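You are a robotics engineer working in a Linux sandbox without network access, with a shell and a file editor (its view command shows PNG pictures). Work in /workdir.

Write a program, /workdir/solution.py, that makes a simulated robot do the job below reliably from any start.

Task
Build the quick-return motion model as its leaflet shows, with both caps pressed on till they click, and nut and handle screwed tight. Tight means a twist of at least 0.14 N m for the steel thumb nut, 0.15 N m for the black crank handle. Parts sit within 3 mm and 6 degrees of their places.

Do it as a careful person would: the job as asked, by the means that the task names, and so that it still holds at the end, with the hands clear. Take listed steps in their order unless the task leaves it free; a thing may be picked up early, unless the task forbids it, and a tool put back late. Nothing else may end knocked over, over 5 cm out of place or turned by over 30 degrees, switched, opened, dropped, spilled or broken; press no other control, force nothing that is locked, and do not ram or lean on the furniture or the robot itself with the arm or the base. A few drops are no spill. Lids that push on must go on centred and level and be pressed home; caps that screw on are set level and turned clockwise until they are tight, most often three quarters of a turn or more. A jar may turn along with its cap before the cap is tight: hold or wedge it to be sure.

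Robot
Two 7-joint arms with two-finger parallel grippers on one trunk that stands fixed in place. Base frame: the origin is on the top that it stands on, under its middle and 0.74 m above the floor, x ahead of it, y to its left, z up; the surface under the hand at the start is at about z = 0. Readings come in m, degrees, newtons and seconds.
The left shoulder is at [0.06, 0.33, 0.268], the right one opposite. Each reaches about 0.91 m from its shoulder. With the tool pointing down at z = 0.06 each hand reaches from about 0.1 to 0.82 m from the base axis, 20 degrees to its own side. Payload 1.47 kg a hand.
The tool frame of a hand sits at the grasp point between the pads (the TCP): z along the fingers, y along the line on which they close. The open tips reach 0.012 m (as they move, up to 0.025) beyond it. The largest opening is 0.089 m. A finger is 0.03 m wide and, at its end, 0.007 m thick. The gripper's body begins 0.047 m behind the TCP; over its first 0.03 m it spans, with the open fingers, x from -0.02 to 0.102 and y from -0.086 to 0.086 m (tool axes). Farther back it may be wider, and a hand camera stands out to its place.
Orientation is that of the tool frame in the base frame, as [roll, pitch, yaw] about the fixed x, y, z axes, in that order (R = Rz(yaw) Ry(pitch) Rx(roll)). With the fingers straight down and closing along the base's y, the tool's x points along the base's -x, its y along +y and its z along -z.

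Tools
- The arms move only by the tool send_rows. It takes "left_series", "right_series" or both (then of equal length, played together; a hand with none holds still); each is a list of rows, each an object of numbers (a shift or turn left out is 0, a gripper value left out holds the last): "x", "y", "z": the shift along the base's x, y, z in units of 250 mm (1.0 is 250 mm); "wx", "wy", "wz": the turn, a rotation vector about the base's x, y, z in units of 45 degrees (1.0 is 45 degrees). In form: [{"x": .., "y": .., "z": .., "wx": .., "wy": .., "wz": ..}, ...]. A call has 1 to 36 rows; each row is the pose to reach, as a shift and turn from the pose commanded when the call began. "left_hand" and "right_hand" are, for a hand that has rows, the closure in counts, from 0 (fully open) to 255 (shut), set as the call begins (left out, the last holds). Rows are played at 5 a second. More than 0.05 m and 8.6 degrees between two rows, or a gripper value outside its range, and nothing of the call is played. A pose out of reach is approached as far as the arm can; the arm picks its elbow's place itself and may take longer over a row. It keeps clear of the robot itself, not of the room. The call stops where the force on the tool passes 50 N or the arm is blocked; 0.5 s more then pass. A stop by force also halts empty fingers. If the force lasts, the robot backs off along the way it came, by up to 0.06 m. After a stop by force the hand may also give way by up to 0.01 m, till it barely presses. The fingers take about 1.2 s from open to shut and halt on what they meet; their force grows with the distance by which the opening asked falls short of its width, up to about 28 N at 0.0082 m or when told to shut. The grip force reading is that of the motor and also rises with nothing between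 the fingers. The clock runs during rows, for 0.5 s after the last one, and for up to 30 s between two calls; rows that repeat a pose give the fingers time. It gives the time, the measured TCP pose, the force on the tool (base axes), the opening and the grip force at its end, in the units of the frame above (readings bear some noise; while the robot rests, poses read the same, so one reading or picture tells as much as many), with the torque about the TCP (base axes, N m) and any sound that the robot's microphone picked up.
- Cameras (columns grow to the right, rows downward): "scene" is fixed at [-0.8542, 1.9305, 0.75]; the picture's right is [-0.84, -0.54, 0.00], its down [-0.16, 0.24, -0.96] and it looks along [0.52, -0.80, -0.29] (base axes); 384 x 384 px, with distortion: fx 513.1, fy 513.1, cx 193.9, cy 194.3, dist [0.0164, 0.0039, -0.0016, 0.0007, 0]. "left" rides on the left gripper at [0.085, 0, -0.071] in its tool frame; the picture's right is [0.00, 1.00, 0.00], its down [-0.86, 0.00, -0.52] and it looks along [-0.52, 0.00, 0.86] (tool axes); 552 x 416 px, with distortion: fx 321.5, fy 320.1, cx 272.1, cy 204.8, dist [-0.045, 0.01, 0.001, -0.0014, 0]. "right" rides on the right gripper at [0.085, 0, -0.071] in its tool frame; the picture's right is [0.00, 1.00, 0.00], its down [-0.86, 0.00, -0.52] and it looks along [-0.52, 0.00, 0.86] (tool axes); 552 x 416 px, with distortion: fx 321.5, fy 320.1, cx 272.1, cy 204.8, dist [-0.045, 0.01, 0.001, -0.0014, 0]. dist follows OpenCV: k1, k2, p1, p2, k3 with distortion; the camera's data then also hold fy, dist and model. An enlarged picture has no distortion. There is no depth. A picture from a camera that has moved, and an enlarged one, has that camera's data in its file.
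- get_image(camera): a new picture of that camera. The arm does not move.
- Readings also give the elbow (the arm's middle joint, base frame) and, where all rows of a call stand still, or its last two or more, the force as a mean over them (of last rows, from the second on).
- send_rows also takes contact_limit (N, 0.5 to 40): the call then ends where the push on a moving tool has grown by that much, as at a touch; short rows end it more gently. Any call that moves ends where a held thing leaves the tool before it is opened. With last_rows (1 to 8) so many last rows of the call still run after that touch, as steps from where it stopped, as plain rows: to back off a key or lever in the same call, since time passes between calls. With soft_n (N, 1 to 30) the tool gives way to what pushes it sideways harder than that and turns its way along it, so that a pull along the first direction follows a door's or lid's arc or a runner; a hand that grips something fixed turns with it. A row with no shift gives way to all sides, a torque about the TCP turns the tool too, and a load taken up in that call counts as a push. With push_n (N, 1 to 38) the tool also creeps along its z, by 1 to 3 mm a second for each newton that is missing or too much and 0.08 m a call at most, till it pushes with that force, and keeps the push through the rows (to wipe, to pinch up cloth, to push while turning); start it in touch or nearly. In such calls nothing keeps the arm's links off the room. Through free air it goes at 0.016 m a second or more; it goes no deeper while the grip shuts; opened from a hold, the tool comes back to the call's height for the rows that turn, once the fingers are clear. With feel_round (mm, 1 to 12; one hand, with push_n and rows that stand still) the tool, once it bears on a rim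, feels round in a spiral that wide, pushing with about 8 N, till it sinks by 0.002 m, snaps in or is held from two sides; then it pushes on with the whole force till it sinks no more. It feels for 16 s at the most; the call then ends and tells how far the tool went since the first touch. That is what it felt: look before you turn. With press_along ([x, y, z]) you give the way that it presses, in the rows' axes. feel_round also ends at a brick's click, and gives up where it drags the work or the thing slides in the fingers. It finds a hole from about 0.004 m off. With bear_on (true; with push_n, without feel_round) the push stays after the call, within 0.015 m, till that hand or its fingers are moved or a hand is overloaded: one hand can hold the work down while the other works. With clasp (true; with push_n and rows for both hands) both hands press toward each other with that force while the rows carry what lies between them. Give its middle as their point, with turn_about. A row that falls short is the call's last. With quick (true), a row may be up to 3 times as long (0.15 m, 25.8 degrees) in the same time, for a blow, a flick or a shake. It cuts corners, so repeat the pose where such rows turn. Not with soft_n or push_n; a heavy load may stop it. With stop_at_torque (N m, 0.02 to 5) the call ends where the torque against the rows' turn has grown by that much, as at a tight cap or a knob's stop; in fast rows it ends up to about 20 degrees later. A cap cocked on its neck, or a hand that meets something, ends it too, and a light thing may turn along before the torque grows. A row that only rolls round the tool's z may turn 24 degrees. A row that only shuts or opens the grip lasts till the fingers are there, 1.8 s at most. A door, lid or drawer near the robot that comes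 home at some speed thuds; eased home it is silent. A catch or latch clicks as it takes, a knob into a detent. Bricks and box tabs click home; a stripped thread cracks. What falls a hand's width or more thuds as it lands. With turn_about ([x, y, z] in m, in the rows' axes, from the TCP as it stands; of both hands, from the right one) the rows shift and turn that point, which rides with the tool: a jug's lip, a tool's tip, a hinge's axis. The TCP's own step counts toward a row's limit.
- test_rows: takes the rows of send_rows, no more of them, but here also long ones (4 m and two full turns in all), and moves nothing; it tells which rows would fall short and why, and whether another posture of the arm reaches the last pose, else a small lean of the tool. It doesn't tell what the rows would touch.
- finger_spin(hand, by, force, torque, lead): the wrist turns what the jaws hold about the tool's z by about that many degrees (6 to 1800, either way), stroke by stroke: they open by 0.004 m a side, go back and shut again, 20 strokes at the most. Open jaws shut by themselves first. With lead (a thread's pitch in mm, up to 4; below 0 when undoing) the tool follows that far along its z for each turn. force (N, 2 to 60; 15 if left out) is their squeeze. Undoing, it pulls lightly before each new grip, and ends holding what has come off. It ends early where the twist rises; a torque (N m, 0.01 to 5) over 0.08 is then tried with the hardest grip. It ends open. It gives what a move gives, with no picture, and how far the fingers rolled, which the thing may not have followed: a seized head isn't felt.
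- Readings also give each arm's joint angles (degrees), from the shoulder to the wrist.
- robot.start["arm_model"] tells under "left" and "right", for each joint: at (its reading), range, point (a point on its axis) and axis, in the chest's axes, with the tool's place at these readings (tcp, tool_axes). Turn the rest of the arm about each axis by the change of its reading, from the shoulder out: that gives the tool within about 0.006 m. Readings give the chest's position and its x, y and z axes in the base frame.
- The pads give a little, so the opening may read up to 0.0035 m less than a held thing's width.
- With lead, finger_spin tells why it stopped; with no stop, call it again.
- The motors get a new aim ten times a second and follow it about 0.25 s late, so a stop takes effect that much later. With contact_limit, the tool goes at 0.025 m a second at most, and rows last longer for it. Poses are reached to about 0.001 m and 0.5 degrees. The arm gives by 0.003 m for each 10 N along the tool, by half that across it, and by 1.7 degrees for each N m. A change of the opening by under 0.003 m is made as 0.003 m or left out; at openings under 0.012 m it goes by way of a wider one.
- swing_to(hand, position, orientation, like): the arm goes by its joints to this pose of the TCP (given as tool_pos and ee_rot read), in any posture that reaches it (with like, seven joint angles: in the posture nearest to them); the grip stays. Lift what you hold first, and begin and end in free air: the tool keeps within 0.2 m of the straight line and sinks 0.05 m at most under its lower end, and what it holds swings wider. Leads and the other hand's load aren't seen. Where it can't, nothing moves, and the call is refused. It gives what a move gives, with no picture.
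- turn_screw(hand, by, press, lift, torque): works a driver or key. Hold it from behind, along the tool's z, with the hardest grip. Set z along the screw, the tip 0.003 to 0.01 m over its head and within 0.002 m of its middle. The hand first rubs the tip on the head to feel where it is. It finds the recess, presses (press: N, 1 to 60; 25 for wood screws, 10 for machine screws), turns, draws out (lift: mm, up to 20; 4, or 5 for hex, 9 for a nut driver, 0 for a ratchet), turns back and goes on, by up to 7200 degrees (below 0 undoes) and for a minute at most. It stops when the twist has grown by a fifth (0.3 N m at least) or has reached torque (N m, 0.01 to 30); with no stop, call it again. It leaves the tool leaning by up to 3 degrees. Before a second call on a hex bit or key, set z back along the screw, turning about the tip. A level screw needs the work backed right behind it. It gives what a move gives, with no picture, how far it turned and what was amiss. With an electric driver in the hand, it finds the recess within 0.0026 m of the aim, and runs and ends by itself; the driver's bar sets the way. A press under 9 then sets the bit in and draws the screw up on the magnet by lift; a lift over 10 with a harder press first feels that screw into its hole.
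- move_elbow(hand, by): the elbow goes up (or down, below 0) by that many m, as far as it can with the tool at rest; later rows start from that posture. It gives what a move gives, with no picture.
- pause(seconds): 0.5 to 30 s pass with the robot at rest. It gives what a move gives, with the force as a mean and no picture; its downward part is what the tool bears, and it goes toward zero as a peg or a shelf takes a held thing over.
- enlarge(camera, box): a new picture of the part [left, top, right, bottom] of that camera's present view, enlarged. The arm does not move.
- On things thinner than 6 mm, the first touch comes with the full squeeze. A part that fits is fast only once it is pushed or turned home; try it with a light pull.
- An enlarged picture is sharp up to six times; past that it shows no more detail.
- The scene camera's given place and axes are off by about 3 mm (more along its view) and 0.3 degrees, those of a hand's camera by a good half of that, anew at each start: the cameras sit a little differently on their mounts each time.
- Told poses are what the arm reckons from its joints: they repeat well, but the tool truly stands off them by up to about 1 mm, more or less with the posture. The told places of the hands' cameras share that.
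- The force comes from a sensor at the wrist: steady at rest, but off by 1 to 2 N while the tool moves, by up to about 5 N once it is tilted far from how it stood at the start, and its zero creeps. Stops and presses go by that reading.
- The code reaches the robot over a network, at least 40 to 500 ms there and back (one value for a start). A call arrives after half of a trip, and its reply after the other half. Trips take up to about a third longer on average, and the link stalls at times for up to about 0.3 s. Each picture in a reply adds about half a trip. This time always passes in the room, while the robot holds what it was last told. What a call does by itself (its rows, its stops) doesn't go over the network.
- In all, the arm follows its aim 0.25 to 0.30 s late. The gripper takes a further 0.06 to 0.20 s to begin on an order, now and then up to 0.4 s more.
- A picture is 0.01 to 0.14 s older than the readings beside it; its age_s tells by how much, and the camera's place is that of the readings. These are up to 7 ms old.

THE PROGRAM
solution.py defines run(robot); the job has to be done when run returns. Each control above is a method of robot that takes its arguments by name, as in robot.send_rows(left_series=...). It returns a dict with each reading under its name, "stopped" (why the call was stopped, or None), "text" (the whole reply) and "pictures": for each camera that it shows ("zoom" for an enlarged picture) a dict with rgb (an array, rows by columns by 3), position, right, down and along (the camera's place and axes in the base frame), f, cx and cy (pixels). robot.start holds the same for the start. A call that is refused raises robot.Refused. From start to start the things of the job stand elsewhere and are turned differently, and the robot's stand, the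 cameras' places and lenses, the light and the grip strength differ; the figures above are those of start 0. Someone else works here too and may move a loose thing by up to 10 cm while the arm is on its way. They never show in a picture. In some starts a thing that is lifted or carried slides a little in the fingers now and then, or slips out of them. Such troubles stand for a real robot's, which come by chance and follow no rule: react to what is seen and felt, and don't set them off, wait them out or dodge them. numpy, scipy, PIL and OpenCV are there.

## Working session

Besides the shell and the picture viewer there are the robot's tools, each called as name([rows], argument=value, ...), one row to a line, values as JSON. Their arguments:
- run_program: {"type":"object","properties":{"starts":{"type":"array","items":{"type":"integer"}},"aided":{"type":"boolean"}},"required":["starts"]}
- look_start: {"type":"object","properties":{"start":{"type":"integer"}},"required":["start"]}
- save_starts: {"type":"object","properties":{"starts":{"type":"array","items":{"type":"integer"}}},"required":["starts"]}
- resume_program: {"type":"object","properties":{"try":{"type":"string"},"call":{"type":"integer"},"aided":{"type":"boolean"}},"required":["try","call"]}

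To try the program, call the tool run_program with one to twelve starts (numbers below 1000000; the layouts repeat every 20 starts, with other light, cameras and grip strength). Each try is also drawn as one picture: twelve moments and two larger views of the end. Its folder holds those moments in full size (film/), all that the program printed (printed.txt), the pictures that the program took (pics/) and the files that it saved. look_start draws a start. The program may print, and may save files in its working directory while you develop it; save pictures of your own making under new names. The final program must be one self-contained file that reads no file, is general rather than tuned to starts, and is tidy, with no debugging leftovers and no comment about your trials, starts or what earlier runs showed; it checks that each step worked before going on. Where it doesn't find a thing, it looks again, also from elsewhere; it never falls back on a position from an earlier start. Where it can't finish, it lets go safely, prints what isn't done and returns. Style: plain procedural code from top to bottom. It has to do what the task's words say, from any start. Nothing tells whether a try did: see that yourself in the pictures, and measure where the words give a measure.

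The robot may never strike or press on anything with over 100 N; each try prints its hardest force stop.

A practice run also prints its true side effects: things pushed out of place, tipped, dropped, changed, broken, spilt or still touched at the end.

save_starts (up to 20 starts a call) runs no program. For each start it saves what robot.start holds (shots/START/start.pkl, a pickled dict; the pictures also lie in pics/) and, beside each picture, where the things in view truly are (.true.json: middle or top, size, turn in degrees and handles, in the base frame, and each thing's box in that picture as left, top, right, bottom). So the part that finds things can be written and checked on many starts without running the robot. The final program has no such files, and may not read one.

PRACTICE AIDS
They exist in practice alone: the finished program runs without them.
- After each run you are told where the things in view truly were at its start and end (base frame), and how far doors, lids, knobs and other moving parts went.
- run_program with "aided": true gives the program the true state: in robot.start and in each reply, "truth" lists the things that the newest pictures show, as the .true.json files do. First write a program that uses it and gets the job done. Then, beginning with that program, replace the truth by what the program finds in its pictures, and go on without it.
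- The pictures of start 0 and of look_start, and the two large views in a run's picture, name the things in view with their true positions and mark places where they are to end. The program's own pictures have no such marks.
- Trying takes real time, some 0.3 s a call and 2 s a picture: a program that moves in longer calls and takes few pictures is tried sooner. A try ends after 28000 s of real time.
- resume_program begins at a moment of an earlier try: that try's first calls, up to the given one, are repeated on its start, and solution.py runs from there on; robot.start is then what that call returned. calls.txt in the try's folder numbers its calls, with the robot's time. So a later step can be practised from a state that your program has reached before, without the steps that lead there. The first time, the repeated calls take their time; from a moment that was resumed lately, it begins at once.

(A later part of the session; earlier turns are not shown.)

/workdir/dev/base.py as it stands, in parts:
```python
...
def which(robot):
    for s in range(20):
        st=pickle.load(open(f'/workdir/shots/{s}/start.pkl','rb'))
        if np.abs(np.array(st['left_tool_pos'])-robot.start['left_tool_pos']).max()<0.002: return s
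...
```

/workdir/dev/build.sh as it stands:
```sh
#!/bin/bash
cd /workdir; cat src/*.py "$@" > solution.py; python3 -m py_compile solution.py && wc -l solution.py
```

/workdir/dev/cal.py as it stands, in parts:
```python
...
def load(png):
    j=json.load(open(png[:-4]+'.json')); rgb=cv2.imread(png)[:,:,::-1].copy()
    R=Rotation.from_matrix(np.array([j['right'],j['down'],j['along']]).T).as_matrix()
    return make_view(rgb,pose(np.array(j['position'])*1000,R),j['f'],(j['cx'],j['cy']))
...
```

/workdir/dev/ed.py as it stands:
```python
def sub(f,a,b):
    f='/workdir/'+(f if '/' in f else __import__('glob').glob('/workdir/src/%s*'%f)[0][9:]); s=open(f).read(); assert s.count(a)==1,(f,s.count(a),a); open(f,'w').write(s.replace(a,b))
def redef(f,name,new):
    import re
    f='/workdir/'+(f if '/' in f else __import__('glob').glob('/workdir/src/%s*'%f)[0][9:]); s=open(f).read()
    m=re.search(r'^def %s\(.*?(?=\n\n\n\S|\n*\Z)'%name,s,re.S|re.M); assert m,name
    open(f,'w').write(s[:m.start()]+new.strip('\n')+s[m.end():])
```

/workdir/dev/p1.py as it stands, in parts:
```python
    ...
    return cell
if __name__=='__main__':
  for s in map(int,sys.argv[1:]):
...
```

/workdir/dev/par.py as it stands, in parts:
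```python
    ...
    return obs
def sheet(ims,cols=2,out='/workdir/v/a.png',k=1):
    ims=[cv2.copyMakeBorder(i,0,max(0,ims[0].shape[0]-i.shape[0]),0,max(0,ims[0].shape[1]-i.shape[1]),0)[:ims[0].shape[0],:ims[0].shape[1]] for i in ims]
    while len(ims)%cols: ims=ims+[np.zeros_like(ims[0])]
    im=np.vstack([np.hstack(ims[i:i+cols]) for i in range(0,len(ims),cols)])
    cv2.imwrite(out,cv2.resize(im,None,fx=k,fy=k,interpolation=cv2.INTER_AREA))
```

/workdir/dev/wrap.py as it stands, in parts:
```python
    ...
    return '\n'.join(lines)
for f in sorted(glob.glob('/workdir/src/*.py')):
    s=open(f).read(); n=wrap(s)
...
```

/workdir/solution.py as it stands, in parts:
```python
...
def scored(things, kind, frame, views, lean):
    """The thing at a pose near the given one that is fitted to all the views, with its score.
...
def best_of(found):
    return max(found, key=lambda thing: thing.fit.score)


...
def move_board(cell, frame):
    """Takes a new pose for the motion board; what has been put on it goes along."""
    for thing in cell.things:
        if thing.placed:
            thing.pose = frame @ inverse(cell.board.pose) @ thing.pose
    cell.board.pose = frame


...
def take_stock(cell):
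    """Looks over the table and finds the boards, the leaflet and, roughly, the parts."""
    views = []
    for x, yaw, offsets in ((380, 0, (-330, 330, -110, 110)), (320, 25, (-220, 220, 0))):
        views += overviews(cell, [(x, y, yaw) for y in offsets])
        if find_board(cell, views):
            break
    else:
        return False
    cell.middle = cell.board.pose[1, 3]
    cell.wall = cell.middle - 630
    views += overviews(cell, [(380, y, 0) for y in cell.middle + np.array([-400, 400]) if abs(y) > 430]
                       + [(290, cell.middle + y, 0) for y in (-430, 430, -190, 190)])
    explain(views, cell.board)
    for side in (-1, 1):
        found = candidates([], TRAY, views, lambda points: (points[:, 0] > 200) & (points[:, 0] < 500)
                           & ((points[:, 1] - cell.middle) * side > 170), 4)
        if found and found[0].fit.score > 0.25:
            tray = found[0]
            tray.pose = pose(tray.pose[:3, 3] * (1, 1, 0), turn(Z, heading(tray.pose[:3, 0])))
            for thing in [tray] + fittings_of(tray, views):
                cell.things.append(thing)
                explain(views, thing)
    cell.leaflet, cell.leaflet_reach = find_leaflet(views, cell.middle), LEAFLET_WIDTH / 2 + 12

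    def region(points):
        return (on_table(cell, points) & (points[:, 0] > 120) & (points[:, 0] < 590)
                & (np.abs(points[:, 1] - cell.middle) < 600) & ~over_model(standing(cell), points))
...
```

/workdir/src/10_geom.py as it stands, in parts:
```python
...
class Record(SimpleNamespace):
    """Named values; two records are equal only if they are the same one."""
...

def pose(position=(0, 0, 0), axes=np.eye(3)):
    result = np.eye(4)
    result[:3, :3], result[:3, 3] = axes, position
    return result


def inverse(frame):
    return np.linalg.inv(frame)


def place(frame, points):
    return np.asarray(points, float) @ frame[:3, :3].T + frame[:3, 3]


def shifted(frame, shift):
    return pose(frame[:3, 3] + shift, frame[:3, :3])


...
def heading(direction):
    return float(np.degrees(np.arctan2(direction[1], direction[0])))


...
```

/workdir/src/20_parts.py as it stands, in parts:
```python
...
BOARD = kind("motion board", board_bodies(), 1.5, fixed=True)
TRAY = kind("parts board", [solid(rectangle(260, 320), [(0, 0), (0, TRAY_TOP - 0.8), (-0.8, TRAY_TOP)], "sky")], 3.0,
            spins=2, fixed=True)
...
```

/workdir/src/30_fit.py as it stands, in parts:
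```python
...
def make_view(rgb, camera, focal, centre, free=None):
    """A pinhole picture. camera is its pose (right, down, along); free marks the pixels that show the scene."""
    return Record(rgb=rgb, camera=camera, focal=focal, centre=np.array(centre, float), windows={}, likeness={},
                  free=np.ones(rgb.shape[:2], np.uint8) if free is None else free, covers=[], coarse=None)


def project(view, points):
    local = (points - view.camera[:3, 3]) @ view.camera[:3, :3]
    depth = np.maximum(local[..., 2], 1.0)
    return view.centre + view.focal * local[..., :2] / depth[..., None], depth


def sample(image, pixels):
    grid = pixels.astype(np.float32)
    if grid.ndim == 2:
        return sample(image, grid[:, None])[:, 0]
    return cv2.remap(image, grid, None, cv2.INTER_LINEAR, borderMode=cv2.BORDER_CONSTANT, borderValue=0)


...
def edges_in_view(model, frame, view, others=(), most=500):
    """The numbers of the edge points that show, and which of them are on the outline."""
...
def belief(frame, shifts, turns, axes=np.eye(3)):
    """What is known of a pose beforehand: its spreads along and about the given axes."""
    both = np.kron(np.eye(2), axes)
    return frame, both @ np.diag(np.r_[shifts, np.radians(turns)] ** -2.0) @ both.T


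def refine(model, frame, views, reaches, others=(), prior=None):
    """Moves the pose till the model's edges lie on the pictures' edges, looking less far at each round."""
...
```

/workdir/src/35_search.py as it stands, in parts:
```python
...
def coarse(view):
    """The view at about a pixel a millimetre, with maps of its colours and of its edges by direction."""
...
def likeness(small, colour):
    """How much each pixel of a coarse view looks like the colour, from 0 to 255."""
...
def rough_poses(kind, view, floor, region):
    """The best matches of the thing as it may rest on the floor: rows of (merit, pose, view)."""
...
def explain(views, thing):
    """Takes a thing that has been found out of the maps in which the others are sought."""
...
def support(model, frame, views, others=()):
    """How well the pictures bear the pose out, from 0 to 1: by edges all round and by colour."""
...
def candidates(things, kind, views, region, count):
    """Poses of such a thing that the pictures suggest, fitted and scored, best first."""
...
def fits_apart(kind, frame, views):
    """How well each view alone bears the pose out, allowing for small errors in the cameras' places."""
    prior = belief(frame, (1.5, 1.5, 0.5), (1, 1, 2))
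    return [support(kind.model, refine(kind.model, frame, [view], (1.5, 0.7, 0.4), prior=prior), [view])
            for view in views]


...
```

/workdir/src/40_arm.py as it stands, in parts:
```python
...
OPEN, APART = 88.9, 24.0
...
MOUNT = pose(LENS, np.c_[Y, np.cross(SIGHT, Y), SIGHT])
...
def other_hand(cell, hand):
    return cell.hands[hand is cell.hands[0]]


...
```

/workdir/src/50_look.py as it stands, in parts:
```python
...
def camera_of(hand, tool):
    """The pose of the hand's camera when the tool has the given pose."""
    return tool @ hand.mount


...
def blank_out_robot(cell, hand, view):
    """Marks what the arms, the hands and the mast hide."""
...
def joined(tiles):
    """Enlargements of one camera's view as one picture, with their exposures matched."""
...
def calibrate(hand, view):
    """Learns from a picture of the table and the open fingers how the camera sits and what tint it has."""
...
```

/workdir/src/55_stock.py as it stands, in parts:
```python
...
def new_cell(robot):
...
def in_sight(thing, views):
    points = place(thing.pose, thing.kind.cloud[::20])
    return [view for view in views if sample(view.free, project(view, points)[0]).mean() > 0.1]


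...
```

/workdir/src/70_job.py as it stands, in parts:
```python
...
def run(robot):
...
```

```bash
cd /workdir && cat > dev/r1.py <<'E'
# replays the overviews of a run from its saved enlargements
import sys,glob,json,pickle,time
exec(''.join(open(f).read() for f in sorted(glob.glob('/workdir/src/*.py'))))
def load_views(run,count):
    s=int(run.split('start')[1])%20
    start=pickle.load(open(f'/workdir/shots/{s}/start.pkl','rb'))
    cell=new_cell(Record(start=start))
    groups=[]
    for f in sorted(glob.glob(f'/workdir/runs/{run}/pics/*_zoom.json'),key=lambda f:int(f.split('/')[-1].split('_')[0])):
        j=json.load(open(f)); j['f_']=f
        if not groups or np.linalg.norm(np.subtract(groups[-1][0]['position'],j['position']))>0.005:
            if len(groups)==count: break
            groups.append([])
        groups[-1].append(j)
    views=[]
    for g in groups:
        j=g[0]; cam=pose(np.array(j['position'])*1000,Rotation.from_matrix(np.c_[j['right'],j['down'],j['along']]).as_matrix())
        hand=cell.hands[int(cam[1,3]<0)]; hand.tool=cam@inverse(MOUNT); hand.width=OPEN
        o=other_hand(cell,hand); o.tool=shifted(o.tool,(0,0,3000))
        view=joined([make_view(cv2.imread(j['f_'][:-4]+'png')[...,::-1].copy(),camera_of(hand,hand.tool),j['f'],(j['cx'],j['cy'])) for j in g])
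        view.rgb,view.distance=np.float16(view.rgb/hand.tint),420.
        view.free=cv2.erode(view.free,np.ones((7,7)),borderValue=0)
        if hand.calibration<0.62: calibrate(hand,view)
        blank_out_robot(cell,hand,view); view.who=(hand.name,round(hand.calibration,2),hand.tint.round(2))
        views.append(view)
    return cell,views
if __name__=='__main__':
    cell,views=load_views(sys.argv[1],int(sys.argv[2]))
    for v in views: print(v.camera[:3,3].round(),v.who)
    reg=lambda p:(p[:,0]>120)&(p[:,0]<560)
    for i,v in enumerate(views):
        r=sorted(rough_poses(BOARD,v,0,reg),key=lambda r:-r[0])[:4]
        print(i,[(round(float(m),2),f[:2,3].round().tolist(),round(heading(f[:3,0]))) for m,f,_ in r])
    for n in (4,len(views)):
        for c in candidates([],BOARD,views[:n],reg,3): print(n,c.pose[:3,3].round(),round(heading(c.pose[:3,0])),c.fit)
    rows=[]
    for v in views:
        s=coarse(v); a=cv2.resize(np.uint8(np.clip(v.rgb.astype(np.float32),0,255))[...,::-1]*v.free[...,None],(420,400)); b=cv2.resize(likeness(s,'white'),(420,400))
        rows.append(np.vstack([a,np.dstack([b]*3)]))
    cv2.imwrite('/workdir/v/a.png',np.hstack([rows[i] for i in (1,3,5,6) if i<len(rows)]))
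E
time python3 dev/r1.py 070_start172 7
```

```text
[ 380. -327.  419.] ('right', np.float64(0.77), array([0.97, 1.  , 1.03]))
[379. 331. 420.] ('left', np.float64(0.82), array([0.99, 1.  , 1.01]))
[ 379. -106.  419.] ('right', np.float64(0.77), array([0.97, 1.  , 1.03]))
[379. 111. 419.] ('left', np.float64(0.82), array([0.99, 1.  , 1.01]))
[ 321. -216.  419.] ('right', np.float64(0.77), array([0.97, 1.  , 1.03]))
[318. 221. 420.] ('left', np.float64(0.82), array([0.99, 1.  , 1.01]))
[318.   2. 420.] ('left', np.float64(0.82), array([0.99, 1.  , 1.01]))
0 [(0.38, [350.0, -381.0], 0), (0.38, [424.0, -384.0], 0), (0.38, [400.0, -418.0], -177), (0.38, [407.0, -385.0], -2)]
1 [(0.51, [372.0, 207.0], -2), (0.51, [372.0, 275.0], -3), (0.46, [532.0, 231.0], -85), (0.46, [532.0, 258.0], 90)]
2 [(0.36, [400.0, 100.0], 178), (0.35, [539.0, -39.0], -90), (0.33, [370.0, 103.0], 0), (0.33, [373.0, 53.0], 3)]
3 [(0.72, [318.0, 157.0], -90), (0.59, [318.0, 107.0], -90), (0.56, [317.0, 56.0], -90), (0.54, [318.0, 93.0], -90)]
4 [(0.32, [378.0, -418.0], -177), (0.32, [194.0, -120.0], 156), (0.31, [350.0, -256.0], -174), (0.31, [167.0, -175.0], 180)]
5 [(0.8, [319.0, 155.0], -90), (0.59, [315.0, 228.0], 90), (0.53, [318.0, 117.0], -90), (0.53, [317.0, 143.0], -90)]
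6 [(0.65, [319.0, 157.0], -90), (0.52, [321.0, 106.0], 92), (0.5, [320.0, 61.0], -90), (0.47, [315.0, 55.0], -90)]
4 [319. 156.   1.] -90 Record(edges=np.float64(0.27518768490673035), colour=np.float64(0.39926811950406904), evidence=np.float64(121.55771100105326), score=np.float64(0.21994874342608067))
4 [372. 207.  -0.] 0 Record(edges=np.float64(0.1507694144295006), colour=np.float64(0.38494824985697196), evidence=np.float64(-413.54278033863744), score=np.float64(0.11834618798839698))
4 [319.  57.   0.] -90 Record(edges=np.float64(0.09020176947320324), colour=np.float64(0.35806618943873847), evidence=np.float64(-511.966833072771), score=np.float64(0.0683789116651827))
7 [319. 156.   0.] -90 Record(edges=np.float64(0.3080089137858777), colour=np.float64(0.40567044875405706), evidence=np.float64(258.09692156827805), score=np.float64(0.24815367979011776))
7 [319. 227.  -0.] 90 Record(edges=np.float64(0.12640785528108525), colour=np.float64(0.3907897103795646), evidence=np.float64(-466.73840991930797), score=np.float64(0.09996203126743133))
7 [319.  57.  -0.] -90 Record(edges=np.float64(0.09590758353670746), colour=np.float64(0.3547321290721012), evidence=np.float64(-867.5049645877967), score=np.float64(0.07238453471681962))
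real	0m16.917s
user	0m27.146s
sys	0m1.094s
```

View /workdir/v/a.png

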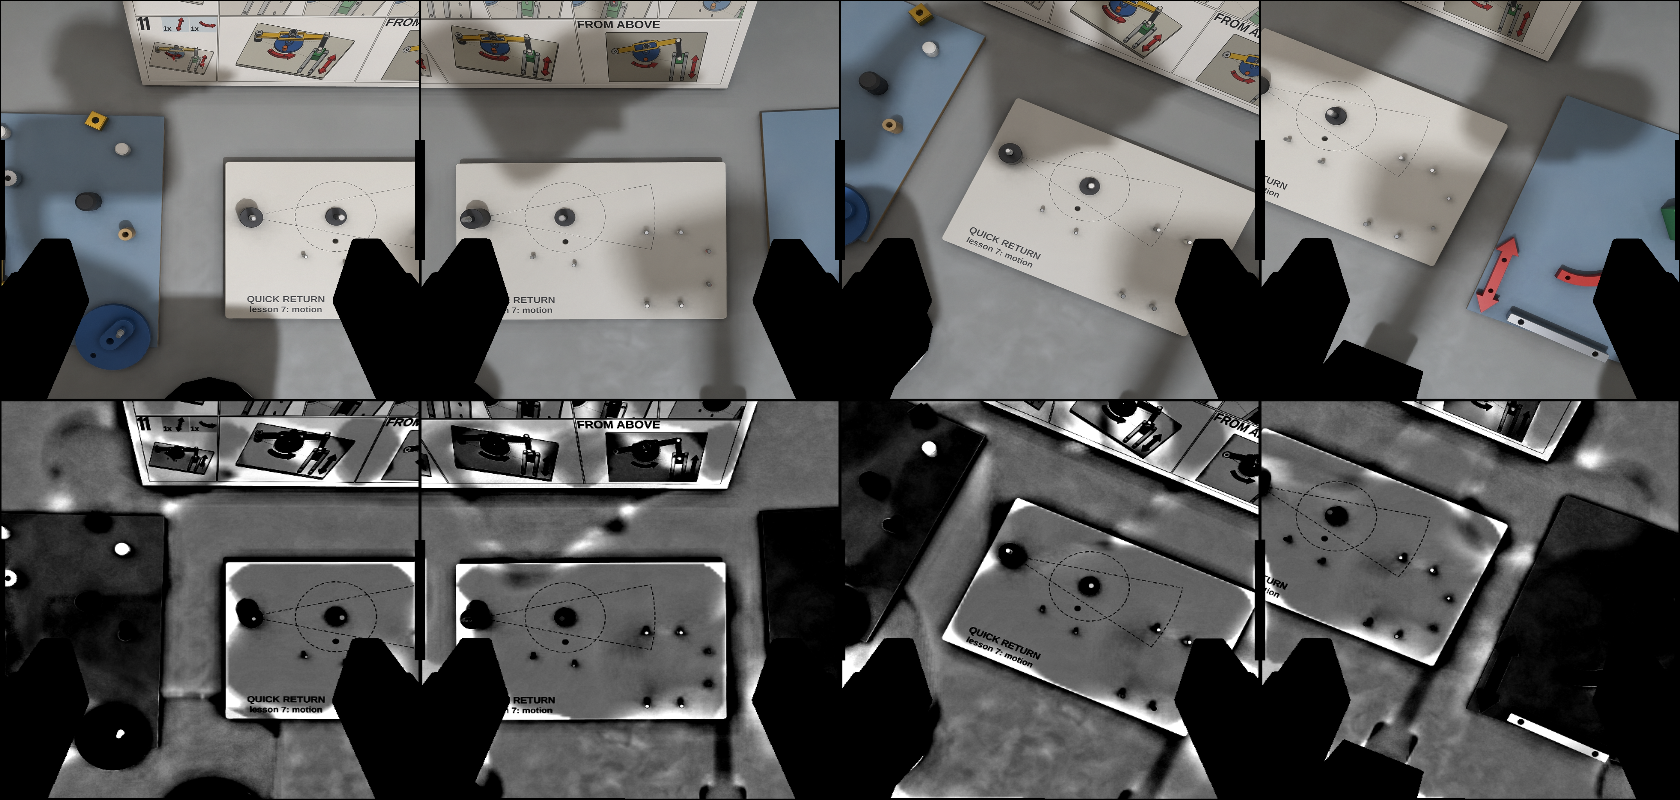

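```bash
cd /workdir && cat > dev/r2.py <<'E'
import sys
runs=sys.argv[1:]
__name__='x'; exec(open('/workdir/dev/r1.py').read())
for run in runs:
    cell,views=load_views(run,4)
    reg=lambda p:(p[:,0]>120)&(p[:,0]<560)
    out=[]
    for c in candidates([],BOARD,views,reg,3):
        near=[v for v in views if sample(v.free,project(v,place(c.pose,BOARD.cloud[::20]))[0]).mean()>0.1]
        fs=fits_apart(BOARD,c.pose,near)
        out.append('%s %d j%.2f a[%s]'%(c.pose[:2,3].round().astype(int),heading(c.pose[:3,0]),c.fit.score,' '.join('%.2f'%f.score for f in fs)))
    print(run[-3:],[v.who[1].item() for v in views[:2]],' | '.join(out),flush=True)
E
export OMP_NUM_THREADS=1 OPENBLAS_NUM_THREADS=1
(timeout 500 python3 dev/r2.py $(ls runs | grep "^070\|^056") > /tmp/a.txt 2>&1 &
timeout 500 python3 dev/r2.py $(ls runs | grep "^069") $(ls runs | grep "start132\|start112\|start52$") > /tmp/b.txt 2>&1; wait); cat /tmp/a.txt /tmp/b.txt; grep -n "find_board\|def fix_board\|def measure_board\|BOARD\b" src/55_stock.py src/70_job.py
```

```text
134 [0.86, 0.8] [311 -39] -89 j0.54 a[0.18 0.09 0.61 0.62] | [311 -64] 89 j0.19 a[0.11 0.24 0.20] | [522 -58] -88 j0.09 a[0.05 0.02 0.07 0.13]
141 [0.81, 0.83] [281  52] -87 j0.46 a[0.37 0.45 0.64] | [278 117] 92 j0.17 a[0.10 0.16 0.19]
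143 [0.87, 0.83] [292  63] 170 j0.41 a[0.13 0.50 0.58] | [373  49] -9 j0.13 a[0.04 0.10 0.17]
144 [0.87, 0.76] [323 -36] -88 j0.51 a[0.24 0.09 0.58 0.60] | [322 -16] 91 j0.19 a[0.05 0.21 0.24] | [372  40] 0 j0.16 a[0.03 0.12 0.20]
145 [0.87, 0.82] [270 -44] -89 j0.42 a[0.20 0.54 0.60] | [270 -68] 90 j0.15 a[0.11 0.24 0.18] | [ 271 -148] -89 j0.11 a[0.08 0.16 0.14]
148 [0.84, 0.83] [255 -35] -177 j0.37 a[0.59 0.51] | [369  37] 0 j0.14 a[0.05 0.11 0.10] | [437  39] 1 j0.05 a[0.01 0.04 0.07]
170 [0.86, 0.83] [ 246 -111] 0 j0.49 a[0.38 0.61 0.24] | [ 367 -110] 0 j0.17 a[0.14 0.21 0.08] | [ 513 -123] -90 j0.14 a[0.14 0.16 0.16]
172 [0.77, 0.82] [319 156] -89 j0.22 a[0.33 0.06 0.56] | [372 207] 0 j0.12 a[0.20 0.03 0.13] | [319  57] -90 j0.07 a[0.17 0.02 0.18]
173 [0.87, 0.78] [316 -42] -86 j0.52 a[0.22 0.62 0.59] | [318 -65] 93 j0.17 a[0.11 0.21 0.19] | [ 322 -138] -86 j0.13 a[0.06 0.15 0.17]
175 [0.87, 0.79] [280 -99] -90 j0.41 a[0.28 0.60 0.26] | [280 -58] 89 j0.13 a[0.11 0.20 0.14]
176 [0.81, 0.82] [286 -89] -85 j0.43 a[0.29 0.57 0.41] | [285 -74] 94 j0.16 a[0.14 0.22 0.19] | [ 294 -180] -85 j0.15 a[0.13 0.18 0.10]
177 [0.86, 0.83] [ 294 -134] -90 j0.40 a[0.46 0.63 0.46] | [295 -80] 89 j0.13 a[0.14 0.22 0.12] | [516 -67] 89 j0.10 a[0.12 0.01 0.15 0.16]
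178 [0.86, 0.85] [326 -68] 3 j0.40 a[0.25 0.49 0.50] | [394 -64] 3 j0.10 a[0.07 0.14 0.10]
183 [0.84, 0.84] [291  64] 170 j0.35 a[0.08 0.36 0.55]
151 [0.85, 0.81] [303 -85] -92 j0.43 a[0.26 0.55 0.50] | [304 -45] 87 j0.15 a[0.09 0.19 0.18] | [357 -32] -2 j0.09 a[0.02 0.13 0.16]
154 [0.89, 0.81] [312 -40] -90 j0.41 a[0.23 0.61 0.61] | [311 -66] 89 j0.13 a[0.12 0.25 0.19] | [ 311 -140] -90 j0.09 a[0.06 0.16 0.16]
159 [0.85, 0.83] [ 286 -147] -91 j0.53 a[0.43 0.60 0.48] | [ 287 -107] 88 j0.19 a[0.17 0.19 0.12] | [ 503 -167] 85 j0.08 a[0.07 0.07 0.06]
160 [0.83, 0.8] [296  50] -90 j0.50 a[0.40 0.56 0.63] | [296  83] 89 j0.17 a[0.13 0.19 0.31] | [517  75] -90 j0.13 a[0.14 0.20 0.17]
161 [0.84, 0.82] [282  54] -87 j0.55 a[0.33 0.45 0.63] | [279 112] 92 j0.18 a[0.10 0.16 0.20]
162 [0.88, 0.84] [271 -14] -177 j0.25 a[0.06 0.24 0.26] | [365 -10] 2 j0.18 a[0.03 0.14 0.15] | [369  86] 0 j0.10 a[0.10 0.09 0.17]
165 [0.86, 0.8] [271 -44] -88 j0.48 a[0.22 0.54 0.59] | [272 -69] 91 j0.19 a[0.13 0.24 0.19] | [ 273 -110] -88 j0.14 a[0.09 0.17 0.15]
168 [0.86, 0.84] [255 -36] -177 j0.49 a[0.60 0.53] | [370  33] 0 j0.14 a[0.03 0.12 0.17] | [438  36] 1 j0.05 a[0.03 0.04 0.07]
t52 [] 
112 [0.83, 0.74] [318 156] -89 j0.26 a[0.32 0.24 0.44] | [319  61] -89 j0.11 a[0.16 0.08 0.17] | [369 205] 0 j0.09 a[0.13 0.03 0.10]
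132 [0.77, 0.85] [321 159] -89 j0.54 a[0.59 0.25 0.59] | [321  60] -89 j0.13 a[0.13 0.09 0.17] | [370 211] 0 j0.11 a[0.14 0.02 0.14]
src/55_stock.py:12:                  board=Record(kind=BOARD, pose=None, placed=False),
src/55_stock.py:75:def find_board(cell, views):
src/55_stock.py:76:    found = candidates([], BOARD, views, lambda points: (points[:, 0] > 120) & (points[:, 0] < 560), 3)
src/55_stock.py:87:        if find_board(cell, views):
src/70_job.py:91:    spreads = ((2, 2, 1), (0.15, 0.15, 0.5)) if thing.kind is BOARD else ((1, 1, 0.7), (0.4, 0.4, 1.5))
src/70_job.py:92:    for step in (0, -1, 1, -2, 2, -3, 3, -4, 4)[:1 if thing.kind is BOARD else None]:
src/70_job.py:147:def find_board_again(cell):
src/70_job.py:150:        if find_board(cell, overviews(cell, spots)):
src/70_job.py:189:        find_board_again(cell)
src/70_job.py:279:        find_board_again(cell)
```

```bash
cd /workdir && sed -n 84,196p src/70_job.py; sed -n 470,510p src/70_job.py; grep -n "def refine" -A45 src/30_fit.py
```

```text
    sag = np.clip(place(frame, thing.kind.model.centre)[2] - middle_of(thing)[2], 0, seat.sag)
    return same_pose(thing.kind, shifted(thing.pose, sag * Z), frame, distance, seat.slant)


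def fit_built(thing, frame, views, others):
    """The merit and the pose of a fitted part that stood at the frame, and may have slid or turned since."""
    model, best = thing.kind.model, (-1, frame)
    spreads = ((2, 2, 1), (0.15, 0.15, 0.5)) if thing.kind is BOARD else ((1, 1, 0.7), (0.4, 0.4, 1.5))
    for step in (0, -1, 1, -2, 2, -3, 3, -4, 4)[:1 if thing.kind is BOARD else None]:
        guess = frame @ (pose(3 * step * X) if thing.kind is RAM else pose(axes=turn(Z, step * 100 / model.radius)))
        fit = refine(model, guess, views, (2, 1, 0.5, 0.3), others, belief(guess, *spreads))
        best = max(best, (support(model, fit, views, others).edges - 0.04 * (step != 0), fit), key=lambda pair: pair[0])
        if best[0] > 0.6:
            break
    return best


def refit_assembly(cell, bases, views):
    """Fits the motion board and the given parts on it to the views; tells whether they are as expected.

    If the part that was fitted last is amiss, its step is opened again.
    """
    built = [thing for thing in standing(cell) if thing.placed or thing is cell.board]

    def fit_all(shift):
        poses, merits = {thing: shifted(thing.pose, shift) for thing in built}, []
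        for thing in [cell.board] + bases:
            others = [(other.kind.model, poses[other]) for other in built if other is not thing and other.placed]
            merit, frame = fit_built(thing, poses[thing], views, others)
            change = frame @ inverse(poses[thing])
            poses.update({other: change @ poses[other] for other in (built if thing is cell.board else [thing])})
            merits.append(merit)
        return merits[1:] or merits, poses

    merits, poses = fit_all(np.zeros(3))
    if np.mean(merits) < 0.45:
        merits, poses = max([(merits, poses)] + [fit_all(shift) for shift in (3 * X, -3 * X, 3 * Y, -3 * Y)],
                            key=lambda fit: np.mean(fit[0]))
    if min(merits) > 0.28:
        for thing, frame in poses.items():
            thing.pose = frame
    elif len(bases) > 1 and bases[-1] is cell.latest and merits[0] > 0.45:
        cell.latest.placed = False
    return min(merits) > 0.28


def views_of_seat(cell, hand, tool, marks, margin):
    """Two pictures of the marks from poses near the given one of the tool."""
    ahead, options = unit(tool[:3, 0] * (1, 1, 0)), []
    points = (marks[:, None] + 6 * np.array([X, -X, Y, -Y, Z / 2, -Z])).reshape(-1, 3)
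    for x, y, z in itertools.product(range(-75, 76, 25), (0, -25, 25, -45, 45, -70, 70), (20, 45, 75)):
        stop = shifted(tool, x * ahead + y * np.cross(Z, ahead) + z * Z)
        options.append((1.5 * share_in_view(hand, stop, points) - np.linalg.norm((x, y, z)) / 300, hand, stop))
    return two_views(cell, options, marks, margin, 4.5)


def true_up(cell):
    """Notes the wheel and the slotted arm as on their axles, from which their fits may have drifted."""
    for kind, at, level in ((WHEEL, AXLE, WHEEL_LEVEL), (ARM, PIVOT, ARM_LEVEL)):
        for thing in placed(cell, kind):
            thing.pose = pose(place(cell.board.pose, (*at, level)), thing.pose[:3, :3])


def find_board_again(cell):
    x, y = cell.board.pose[:2, 3]
    for spots in ([(x + 50, y - 90, 0), (x + 50, y + 90, 0)], [(380, cell.middle + y, 20) for y in (-250, 0, 250)]):
        if find_board(cell, overviews(cell, spots)):
            return True
    return False


# ---------------------------------------------------------------- fitting the parts

FASTENERS, SCREWED, TIGHT, PITCH = (CAP, NUT, HANDLE), (NUT, HANDLE), 0.22, 1.0


def lenient(seat):
    """The seat with more leeway for the hand."""
    return altered(seat, short=seat.short + 2, lean=seat.lean + 6)


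def seating_now(cell, hand, seat):
    """The way to seat the part as it is held, with more leeway than when the grasp was chosen."""
    return seating(hand, hand.load.kind, hand.in_hand, hand.grip_width, lenient(seat),
                   surroundings(standing(cell), seat.pose[:3, 3]), reach_checker(cell))


def canted(seat, tool):
    return turned_about(tool, seat.pose[:3, 3], seat.cant)


def line_up(cell, hand, number):
    """Brings the held part to just above its seat; gives the seat and the tool's pose at it, or None."""
    def tool_at_seat():
        return seat.pose @ way.alike @ inverse(hand.in_hand)

    kind = hand.load.kind
    seat = seat_of(cell, kind, number)
    way = seating_now(cell, hand, seat)
    if way is None:
        return None
    views = views_of_seat(cell, hand, shifted(tool_at_seat(), seat.depth * Z), seat.marks, 24)
    if len(views) < 2:
        return None
    if not refit_assembly(cell, seat.bases, views):
        find_board_again(cell)
        return None
    if kind is BLOCK and not sits_on(seat_of(cell, ARM, 0), seat.bases[-1], 2.5):
        seat.bases[-1].placed = False  # the slot has swung off the crank pin
        return None
    seat = seat_of(cell, kind, number)
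    above = seat.entry + (seat.depth + 5) * Z
    if not travel(cell, hand, shifted(tool_at_seat(), above + 10 * Z), tool_at_seat()):

def fit_part(cell, kind, number):
    """Fetches a part of the kind and fits it, trying again after a mishap; tells whether the work can go on."""
    thing = min((thing for thing in cell.things if thing.kind is kind and not thing.placed),
                key=lambda thing: thing.pose is None)
    cell.misses, cell.spots, cell.shoved, cell.cramped, cell.cut_short = 0, [], [], False, False
    for hand in cell.hands:
        hand.fumbles = 0
    standstills = 0
    for attempt in range(30):
        true_up(cell)
        for hand in cell.hands if attempt % 6 == 0 or standstills else ():
            hand.shunned.clear()
        try:
            standstills += not next_move(cell, thing, number)
        except Slip as slip:
            clear_after_slip(cell, *slip.args)
        except cell.robot.Refused:
            continue
        if (kind, number) not in open_steps(cell)[:1]:
            cell.latest = thing if thing.placed else None
            return True
        if standstills == 3:
            break
    return False


def clear_away(cell):
    """Puts down what a hand still holds, and takes both hands back from the work."""
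    for hand in sorted(cell.hands, key=lambda hand: not hand.bearing):
        hand.shunned.clear()
        with contextlib.suppress(Slip, cell.robot.Refused):
            if hand.bearing:
                lift_off(cell, hand)
            for _ in range(4):
                if hand.load is not None:
                    put_down(cell, hand)
            for goal in parking_poses(hand):
                if travel(cell, hand, goal):
                    break

120:def refine(model, frame, views, reaches, others=(), prior=None):
121-    """Moves the pose till the model's edges lie on the pictures' edges, looking less far at each round."""
122-    for reach in reaches:
123-        shown = [(view, *edges_in_view(model, frame, view, others)) for view in views]
124-        for _ in range(3):
125-            centre = place(frame, model.centre)
126-            rows, misses, weights = [np.zeros((0, 6))], [[]], [[]]
127-            for view, index, outline in shown:
128-                if len(index) > 5:
129-                    m = match_edges(model, frame, view, index, reach)
130-                    rows.append(np.c_[m.direction, np.cross(m.points - centre, m.direction)])
131-                    misses.append(m.miss)
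132-                    weight = m.clear * np.minimum(m.length, 1.0) * np.where(outline, 1.0, 0.6)
133-                    weights.append(weight * min(1.0, MOST_WEIGHT / (weight.sum() + 1e-6)))
134-            rows, misses, weights = np.vstack(rows), np.concatenate(misses), np.concatenate(weights)
135-            stiffness, pull = np.diag([0.005] * 3 + [0.005 * model.radius ** 2] * 3), np.zeros(6)
136-            if prior is not None:
137-                held = prior[1] * (0.1 + 0.25 * reach) ** 2
138-                stiffness = stiffness + held
139-                pull = held @ np.r_[place(prior[0], model.centre) - centre,
140-                                    Rotation.from_matrix(prior[0][:3, :3] @ frame[:3, :3].T).as_rotvec()]
141-            step = np.zeros(6)
142-            for softness in (0.6, 0.35, 0.25):
143-                robust = weights / (1 + ((misses - rows @ step) / (softness * reach)) ** 2) ** 2
144-                step = np.linalg.solve(rows.T * robust @ rows + stiffness, rows.T * robust @ misses + pull)
145-            frame = shifted(turned_about(frame, centre, Rotation.from_rotvec(step[3:]).as_matrix()), step[:3])
146-            if np.linalg.norm(step[:3]) + model.radius * np.linalg.norm(step[3:]) < 0.08 * reach:
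147-                break
148-    return frame
149-
150-
```

```bash
cd /workdir && cat > dev/r3.py <<'E'
import sys
runs=sys.argv[1:]
__name__='x'; exec(open('/workdir/dev/r1.py').read())
for run in runs:
    cell,views=load_views(run,10)
    views=list(itertools.takewhile(lambda v:abs(v.camera[2,3]-420)<8,views))
    reg=lambda p:(p[:,0]>120)&(p[:,0]<560)
    b=candidates([],BOARD,views[:4],reg,3)[0]; mid=b.pose[1,3]
    near=in_sight(b,views[:4]); best=[]
    for d in [(0,0,0),(3,0,0),(-3,0,0),(0,3,0),(0,-3,0)]:
        fr=refine(BOARD.model,shifted(b.pose,d),near,(1.5,0.8,0.5),prior=belief(b.pose,(9,9,0.5),(0.3,0.3,20)))
        best.append('%.2f/%.2f'%(support(BOARD.model,fr,near).score,max(f.score for f in fits_apart(BOARD,fr,near))))
    explain(views,b); out=[]
    for side in (-1,1):
        found=candidates([],TRAY,views,lambda points:(points[:,0]>200)&(points[:,0]<500)&((points[:,1]-mid)*side>170),4)
        for c in found[:2]:
            fs=fits_apart(TRAY,c.pose,in_sight(c,views))
            out.append('%s %d j%.2f a%.2f'%(c.pose[:2,3].round().astype(int),heading(c.pose[:3,0]),c.fit.score,max(f.score for f in fs)))
    print(run[-3:],len(views),' '.join(best),' | '.join(out),flush=True)
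E
export OMP_NUM_THREADS=1 OPENBLAS_NUM_THREADS=1
(timeout 550 python3 dev/r3.py $(ls runs | grep "^070") $(ls runs | grep "start112") > /tmp/a.txt 2>&1 &
timeout 550 python3 dev/r3.py $(ls runs | grep "^069")  > /tmp/b.txt 2>&1; wait); cat /tmp/a.txt /tmp/b.txt
```

```text
170 9 0.50/0.61 0.27/0.36 0.50/0.61 0.18/0.19 0.22/0.18 [ 356 -455] 89 j0.53 a0.56 | [ 386 -485] 0 j0.35 a0.44 | [357 175] 90 j0.49 a0.58 | [387 205] 0 j0.31 a0.42
172 7 0.23/0.55 0.24/0.53 0.13/0.49 0.16/0.56 0.19/0.51 [ 345 -183] 92 j0.44 a0.54 | [ 422 -180] 92 j0.18 a0.25 | [334 519] 88 j0.31 a0.36 | [331 443] 88 j0.10 a0.22
173 9 0.54/0.62 0.19/0.62 0.17/0.58 0.27/0.31 0.23/0.27 [ 357 -355] 90 j0.56 a0.63 | [ 327 -325] 0 j0.26 a0.44 | [356 276] 90 j0.44 a0.58 | [434 276] 90 j0.22 a0.43
175 9 0.41/0.60 0.17/0.21 0.27/0.60 0.23/0.59 0.22/0.27 [ 351 -405] 90 j0.39 a0.60 | [ 380 -377] 1 j0.17 a0.39 | [350 273] 87 j0.45 a0.57 | [381 302] 177 j0.28 a0.39
176 9 0.44/0.58 0.18/0.58 0.32/0.56 0.24/0.25 0.21/0.35 [ 356 -405] 89 j0.46 a0.62 | [ 386 -436] 0 j0.27 a0.40 | [356 224] 89 j0.53 a0.62 | [386 254] 0 j0.32 a0.45
177 9 0.42/0.63 0.16/0.59 0.40/0.63 0.26/0.63 0.19/0.28 [ 325 -482] 82 j0.46 a0.58 | [ 314 -565] 82 j0.26 a0.26 | [315 219] 83 j0.42 a0.56 | [348 246] 173 j0.26 a0.40
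178 9 0.40/0.50 0.17/0.19 0.19/0.50 0.34/0.50 0.22/0.31 [ 329 -367] 100 j0.57 a0.69 | [ 292 -344] 10 j0.20 a0.33 | [310 268] 90 j0.45 a0.55 | [339 237] 0 j0.23 a0.43
183 9 0.35/0.54 0.22/0.43 0.22/0.55 0.24/0.53 0.27/0.49 [ 329 -267] 77 j0.47 a0.60 | [ 346 -191] 77 j0.22 a0.29 | [353 377] 89 j0.29 a0.44 | [443 377] 89 j0.19 a0.34
112 7 0.27/0.44 0.24/0.25 0.26/0.44 0.25/0.42 0.25/0.56 [ 343 -182] 93 j0.31 a0.55 | [ 369 -208] 3 j0.21 a0.43 | [335 519] 88 j0.27 a0.56 | [334 599] 89 j0.13 a0.28
151 9 0.43/0.55 0.16/0.20 0.32/0.55 0.23/0.29 0.21/0.36 [ 311 -442] 94 j0.59 a0.63 | [ 279 -414] 4 j0.28 a0.46 | [329 241] 94 j0.53 a0.65 | [426 249] 94 j0.24 a0.35
154 9 0.40/0.61 0.20/0.62 0.41/0.62 0.37/0.62 0.20/0.61 [ 356 -355] 90 j0.48 a0.61 | [357 275] 90 j0.43 a0.58 | [387 305] 0 j0.26 a0.43
159 9 0.53/0.61 0.17/0.60 0.16/0.58 0.29/0.60 0.26/0.24 [ 356 -455] 90 j0.53 a0.63 | [ 385 -485] 0 j0.33 a0.47 | [317 189] 78 j0.53 a0.65 | [340 153] 168 j0.27 a0.43
160 9 0.50/0.63 0.20/0.63 0.50/0.63 0.23/0.55 0.22/0.25 [ 320 -282] 82 j0.60 a0.65 | [ 346 -316] 172 j0.34 a0.45 | [340 372] 89 j0.58 a0.68 | [371 402] 179 j0.33 a0.46
161 9 0.56/0.63 0.23/0.62 0.16/0.63 0.33/0.63 0.31/0.28 [ 316 -274] 85 j0.54 a0.63 | [ 347 -246] 175 j0.22 a0.43 | [324 410] 98 j0.47 a0.55 | [358 385] 8 j0.23 a0.33
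162 10 0.25/0.26 0.20/0.23 0.25/0.26 0.09/0.09 0.09/0.10 [ 333 -297] 95 j0.43 a0.62 | [ 360 -264] 5 j0.17 a0.39 | [357 325] 89 j0.42 a0.55
165 9 0.51/0.59 0.22/0.23 0.17/0.57 0.25/0.50 0.23/0.27 [ 322 -360] 89 j0.54 a0.62 | [ 351 -391] 0 j0.27 a0.41 | [357 320] 91 j0.47 a0.58 | [386 351] 1 j0.27 a0.37
168 9 0.49/0.60 0.24/0.61 0.49/0.60 0.18/0.58 0.25/0.59 [ 338 -356] 88 j0.57 a0.63 | [ 367 -386] 178 j0.32 a0.46 | [357 274] 90 j0.60 a0.66 | [357 401] 90 j0.28 a0.31
```

```bash
cd /workdir && grep -o '"name": "motion board"[^}]*' shots/2/*.true.json shots/2/pics/*.true.json 2>/dev/null | head -2; cat > dev/r4.py <<'E'
import sys
run=sys.argv[1]
__name__='x'; exec(open('/workdir/dev/r1.py').read())
cell,views=load_views(run,4)
reg=lambda p:(p[:,0]>120)&(p[:,0]<560)
b=candidates([],BOARD,views,reg,3)[0]; near=in_sight(b,views); print(b.pose[:3,3],heading(b.pose[:3,0]),b.fit)
ims=[]
for v in near:
    im=np.uint8(np.clip(v.rgb.astype(np.float32),0,255))[...,::-1]*v.free[...,None]; im=im.copy()
    for p in project(v,place(b.pose,BOARD.model.edge[edges_in_view(BOARD.model,b.pose,v,(),3000)[0]]))[0][::2]: cv2.circle(im,tuple(map(int,p.round())),1,(0,0,255),-1)
    ims.append(cv2.resize(im,(900,860),interpolation=cv2.INTER_AREA))
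cv2.imwrite('/workdir/v/a.png',np.hstack(ims[-2:]))
for dx,dy in itertools.product(range(-8,9,4),repeat=2):
    g=shifted(b.pose,(dx,dy,0)); fr=refine(BOARD.model,g,near,(3,1.5,0.8,0.5),prior=belief(g,(9,9,0.5),(0.3,0.3,20)))
    print(dx,dy,fr[:3,3].round(1),'%.2f'%support(BOARD.model,fr,near).score,end=' | ')
E
python3 dev/r4.py 069_start162
```

```text
shots/2/pics/000_left.true.json:"name": "motion board", "centre": [0.263, -0.013, 0.028], "size": [0.316, 0.212, 0.056], "yaw": -178.0, "tilt": 0, "foot_top_z": [0.0, 0.056], "box": [-15, -13, 170, 118]
shots/2/pics/000_right.true.json:"name": "motion board", "centre": [0.263, -0.013, 0.028], "size": [0.316, 0.212, 0.056], "yaw": -178.0, "tilt": 0, "foot_top_z": [0.0, 0.056], "box": [283, -13, 482, 138]Traceback (most recent call last):
  File "/workdir/dev/r4.py", line 4, in <module>
    cell,views=load_views(run,4)
               ~~~~~~~~~~^^^^^^^
  File "<string>", line 5, in load_views
AttributeError: 'function' object has no attribute 'split'
```

View /workdir/v/a.png

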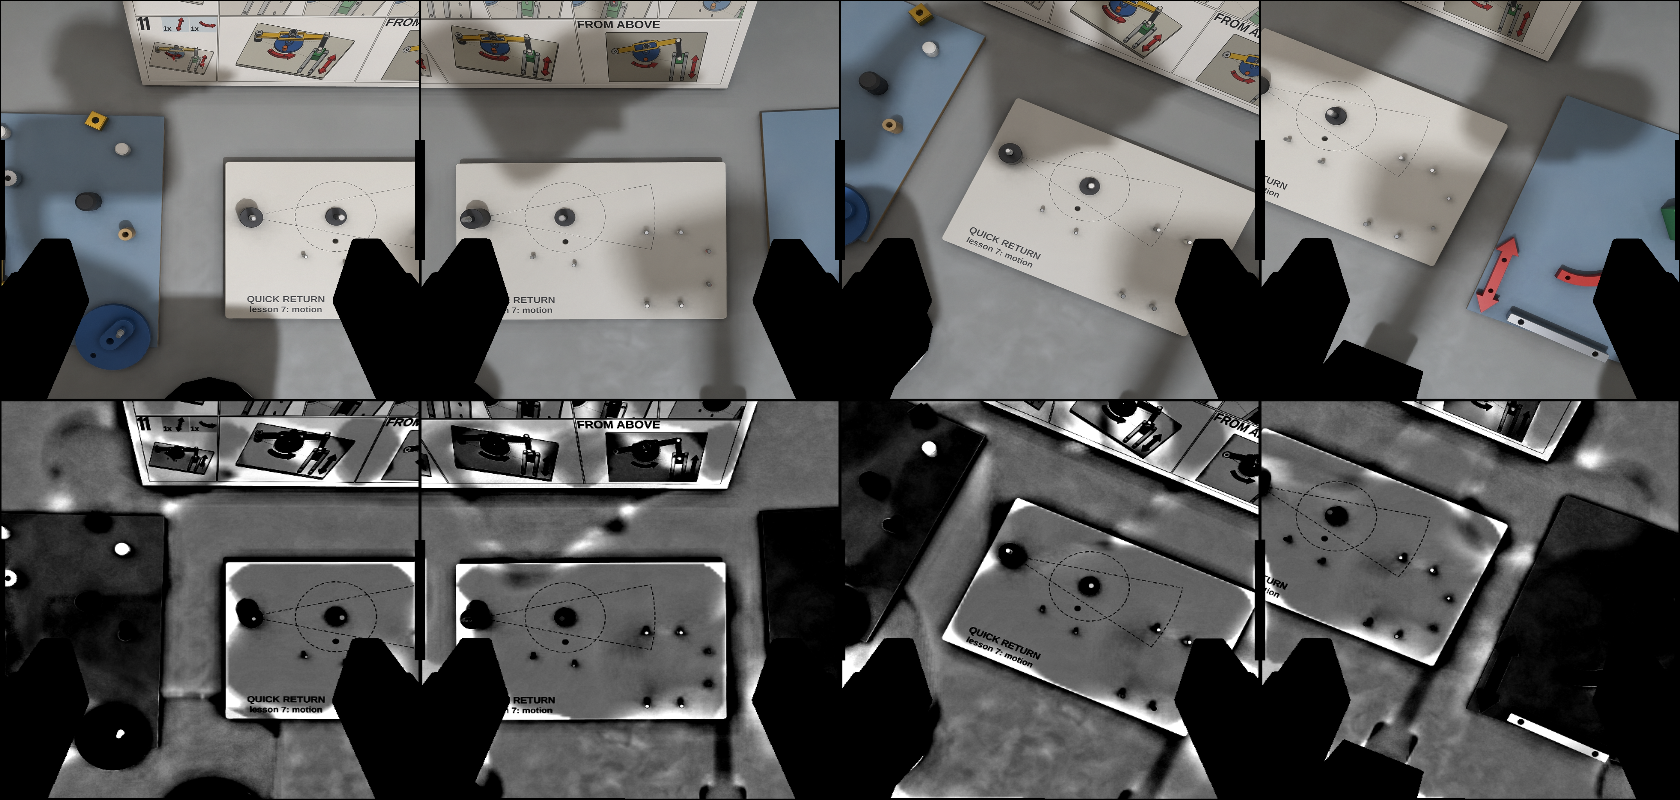

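```bash
cd /workdir && cat > /tmp/e.py <<'E'
exec(open('/workdir/dev/ed.py').read())
redef('55','find_board','''def best_board(kind, views, region):
    """The board of this kind that the views bear out, together or one of them alone; or None."""
    found = candidates([], kind, views, region, 4)
    if not found:
        return None
    if found[0].fit.score < 0.35:
        found += [scored([], kind, shifted(lead.pose, (x, y, 0)), in_sight(lead, views), 0.3)
                  for lead in found[:2] for x, y in itertools.product((-6, 0, 6), repeat=2)]
    best = best_of(found)
    alone = [fit.score for fit in fits_apart(kind, best.pose, in_sight(best, views))]
    return best if best.fit.score > 0.25 or max(alone, default=0) > 0.4 else None


def find_board(cell, views):
    found = best_board(BOARD, views, lambda points: (points[:, 0] > 120) & (points[:, 0] < 560))
    if found is not None:
        move_board(cell, found.pose)
    return found is not None
''')
sub('55','''((380, 0, (-330, 330, -110, 110)), (320, 25, (-220, 220, 0))):''','''((380, 0, (-330, 330, -110, 110)), (320, 25, (-220, 220, 0)), (290, -20, (-130, 130, 0))):''')
sub('55','''        found = candidates([], TRAY, views, lambda points: (points[:, 0] > 200) & (points[:, 0] < 500)
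                           & ((points[:, 1] - cell.middle) * side > 170), 4)
        if found and found[0].fit.score > 0.25:
            tray = found[0]
''','''        tray = best_board(TRAY, views, lambda points: (points[:, 0] > 200) & (points[:, 0] < 500)
                          & ((points[:, 1] - cell.middle) * side > 170))
        if tray is not None:
''')
E
python3 /tmp/e.py; dev/build.sh; awk 'length>120' solution.py; cat > dev/r5.py <<'E'
import sys
runs=sys.argv[1:]
__name__='x'; exec(open('/workdir/dev/r1.py').read())
for rn in runs:
    cell,views=load_views(rn,10); t=time.process_time()
    views=list(itertools.takewhile(lambda v:abs(v.camera[2,3]-420)<8,views))
    tr={}
    for f in glob.glob(f'/workdir/shots/{int(rn.split("start")[1])%20}/pics/*.true.json'):
        d=json.load(open(f)); d=d if isinstance(d,list) else d.get('things',d)
        for th in d:
            if th['name']=='motion board': tr=th
    b=best_board(BOARD,views[:4],lambda p:(p[:,0]>120)&(p[:,0]<560))
    if b is None: print(rn,'NONE'); continue
    mid=b.pose[1,3]; explain(views,b); out=[]
    for side in (-1,1):
        c=best_board(TRAY,views,lambda points:(points[:,0]>200)&(points[:,0]<500)&((points[:,1]-mid)*side>170))
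        out.append('NONE' if c is None else '%s %d j%.2f'%(c.pose[:2,3].round().astype(int),heading(c.pose[:3,0]),c.fit.score))
    print(rn[-3:],'off',(b.pose[:2,3]-np.array(tr['centre'][:2])*1000).round(),round((heading(b.pose[:3,0])-tr['yaw']+180)%360-180),'j%.2f'%b.fit.score,out,'%.0fs'%(time.process_time()-t),flush=True)
E
export OMP_NUM_THREADS=1 OPENBLAS_NUM_THREADS=1
(timeout 550 python3 dev/r5.py $(ls runs | grep "^070") $(ls runs | grep "start112") > /tmp/a.txt 2>&1 &
timeout 550 python3 dev/r5.py $(ls runs | grep "^069")  > /tmp/b.txt 2>&1; wait); cat /tmp/a.txt /tmp/b.txt
```

```text
2738 solution.py
170 off [-0.  0.] 0 j0.49 ['[ 356 -455] 89 j0.53', '[357 175] 90 j0.49'] 6s
172 off [-2. -1.] 0 j0.22 ['[ 345 -183] 92 j0.44', '[334 519] 88 j0.32'] 9s
173 off [0. 1.] 0 j0.52 ['[ 357 -355] 90 j0.56', '[356 276] 90 j0.44'] 6s
175 off [1. 1.] 0 j0.41 ['[ 351 -405] 90 j0.39', '[350 273] 87 j0.45'] 5s
176 off [ 1. -1.] 0 j0.43 ['[ 356 -405] 89 j0.46', '[356 224] 89 j0.53'] 5s
177 off [1. 2.] 0 j0.40 ['[ 325 -482] 82 j0.46', '[315 219] 83 j0.42'] 5s
178 off [ 1. -1.] 0 j0.40 ['[ 329 -367] 100 j0.57', '[310 268] 90 j0.45'] 5s
183 off [-1.  2.] 0 j0.35 ['[ 329 -267] 77 j0.47', '[353 377] 89 j0.30'] 7s
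112 off [-3.  0.] 0 j0.28 ['[ 343 -182] 93 j0.32', '[335 519] 88 j0.27'] 10s
151 off [1. 0.] 0 j0.43 ['[ 311 -442] 94 j0.59', '[329 241] 94 j0.53'] 5s
154 off [ 1. -0.] 0 j0.41 ['[ 356 -355] 90 j0.48', '[357 275] 90 j0.43'] 6s
159 off [-1. -1.] 0 j0.53 ['[ 356 -455] 90 j0.53', '[317 189] 78 j0.53'] 5s
160 off [-1. -1.] 0 j0.50 ['[ 320 -282] 82 j0.60', '[340 372] 89 j0.58'] 6s
161 off [ 1. -0.] 0 j0.55 ['[ 316 -274] 85 j0.54', '[324 410] 98 j0.47'] 5s
162 off [-1. -1.] 0 j0.48 ['[ 333 -297] 95 j0.43', '[357 325] 89 j0.42'] 8s
165 off [ 0. -0.] 0 j0.48 ['[ 322 -360] 89 j0.54', '[357 320] 91 j0.47'] 5s
168 off [ 1. -1.] 0 j0.49 ['[ 338 -356] 88 j0.57', '[357 274] 90 j0.60'] 5s
```

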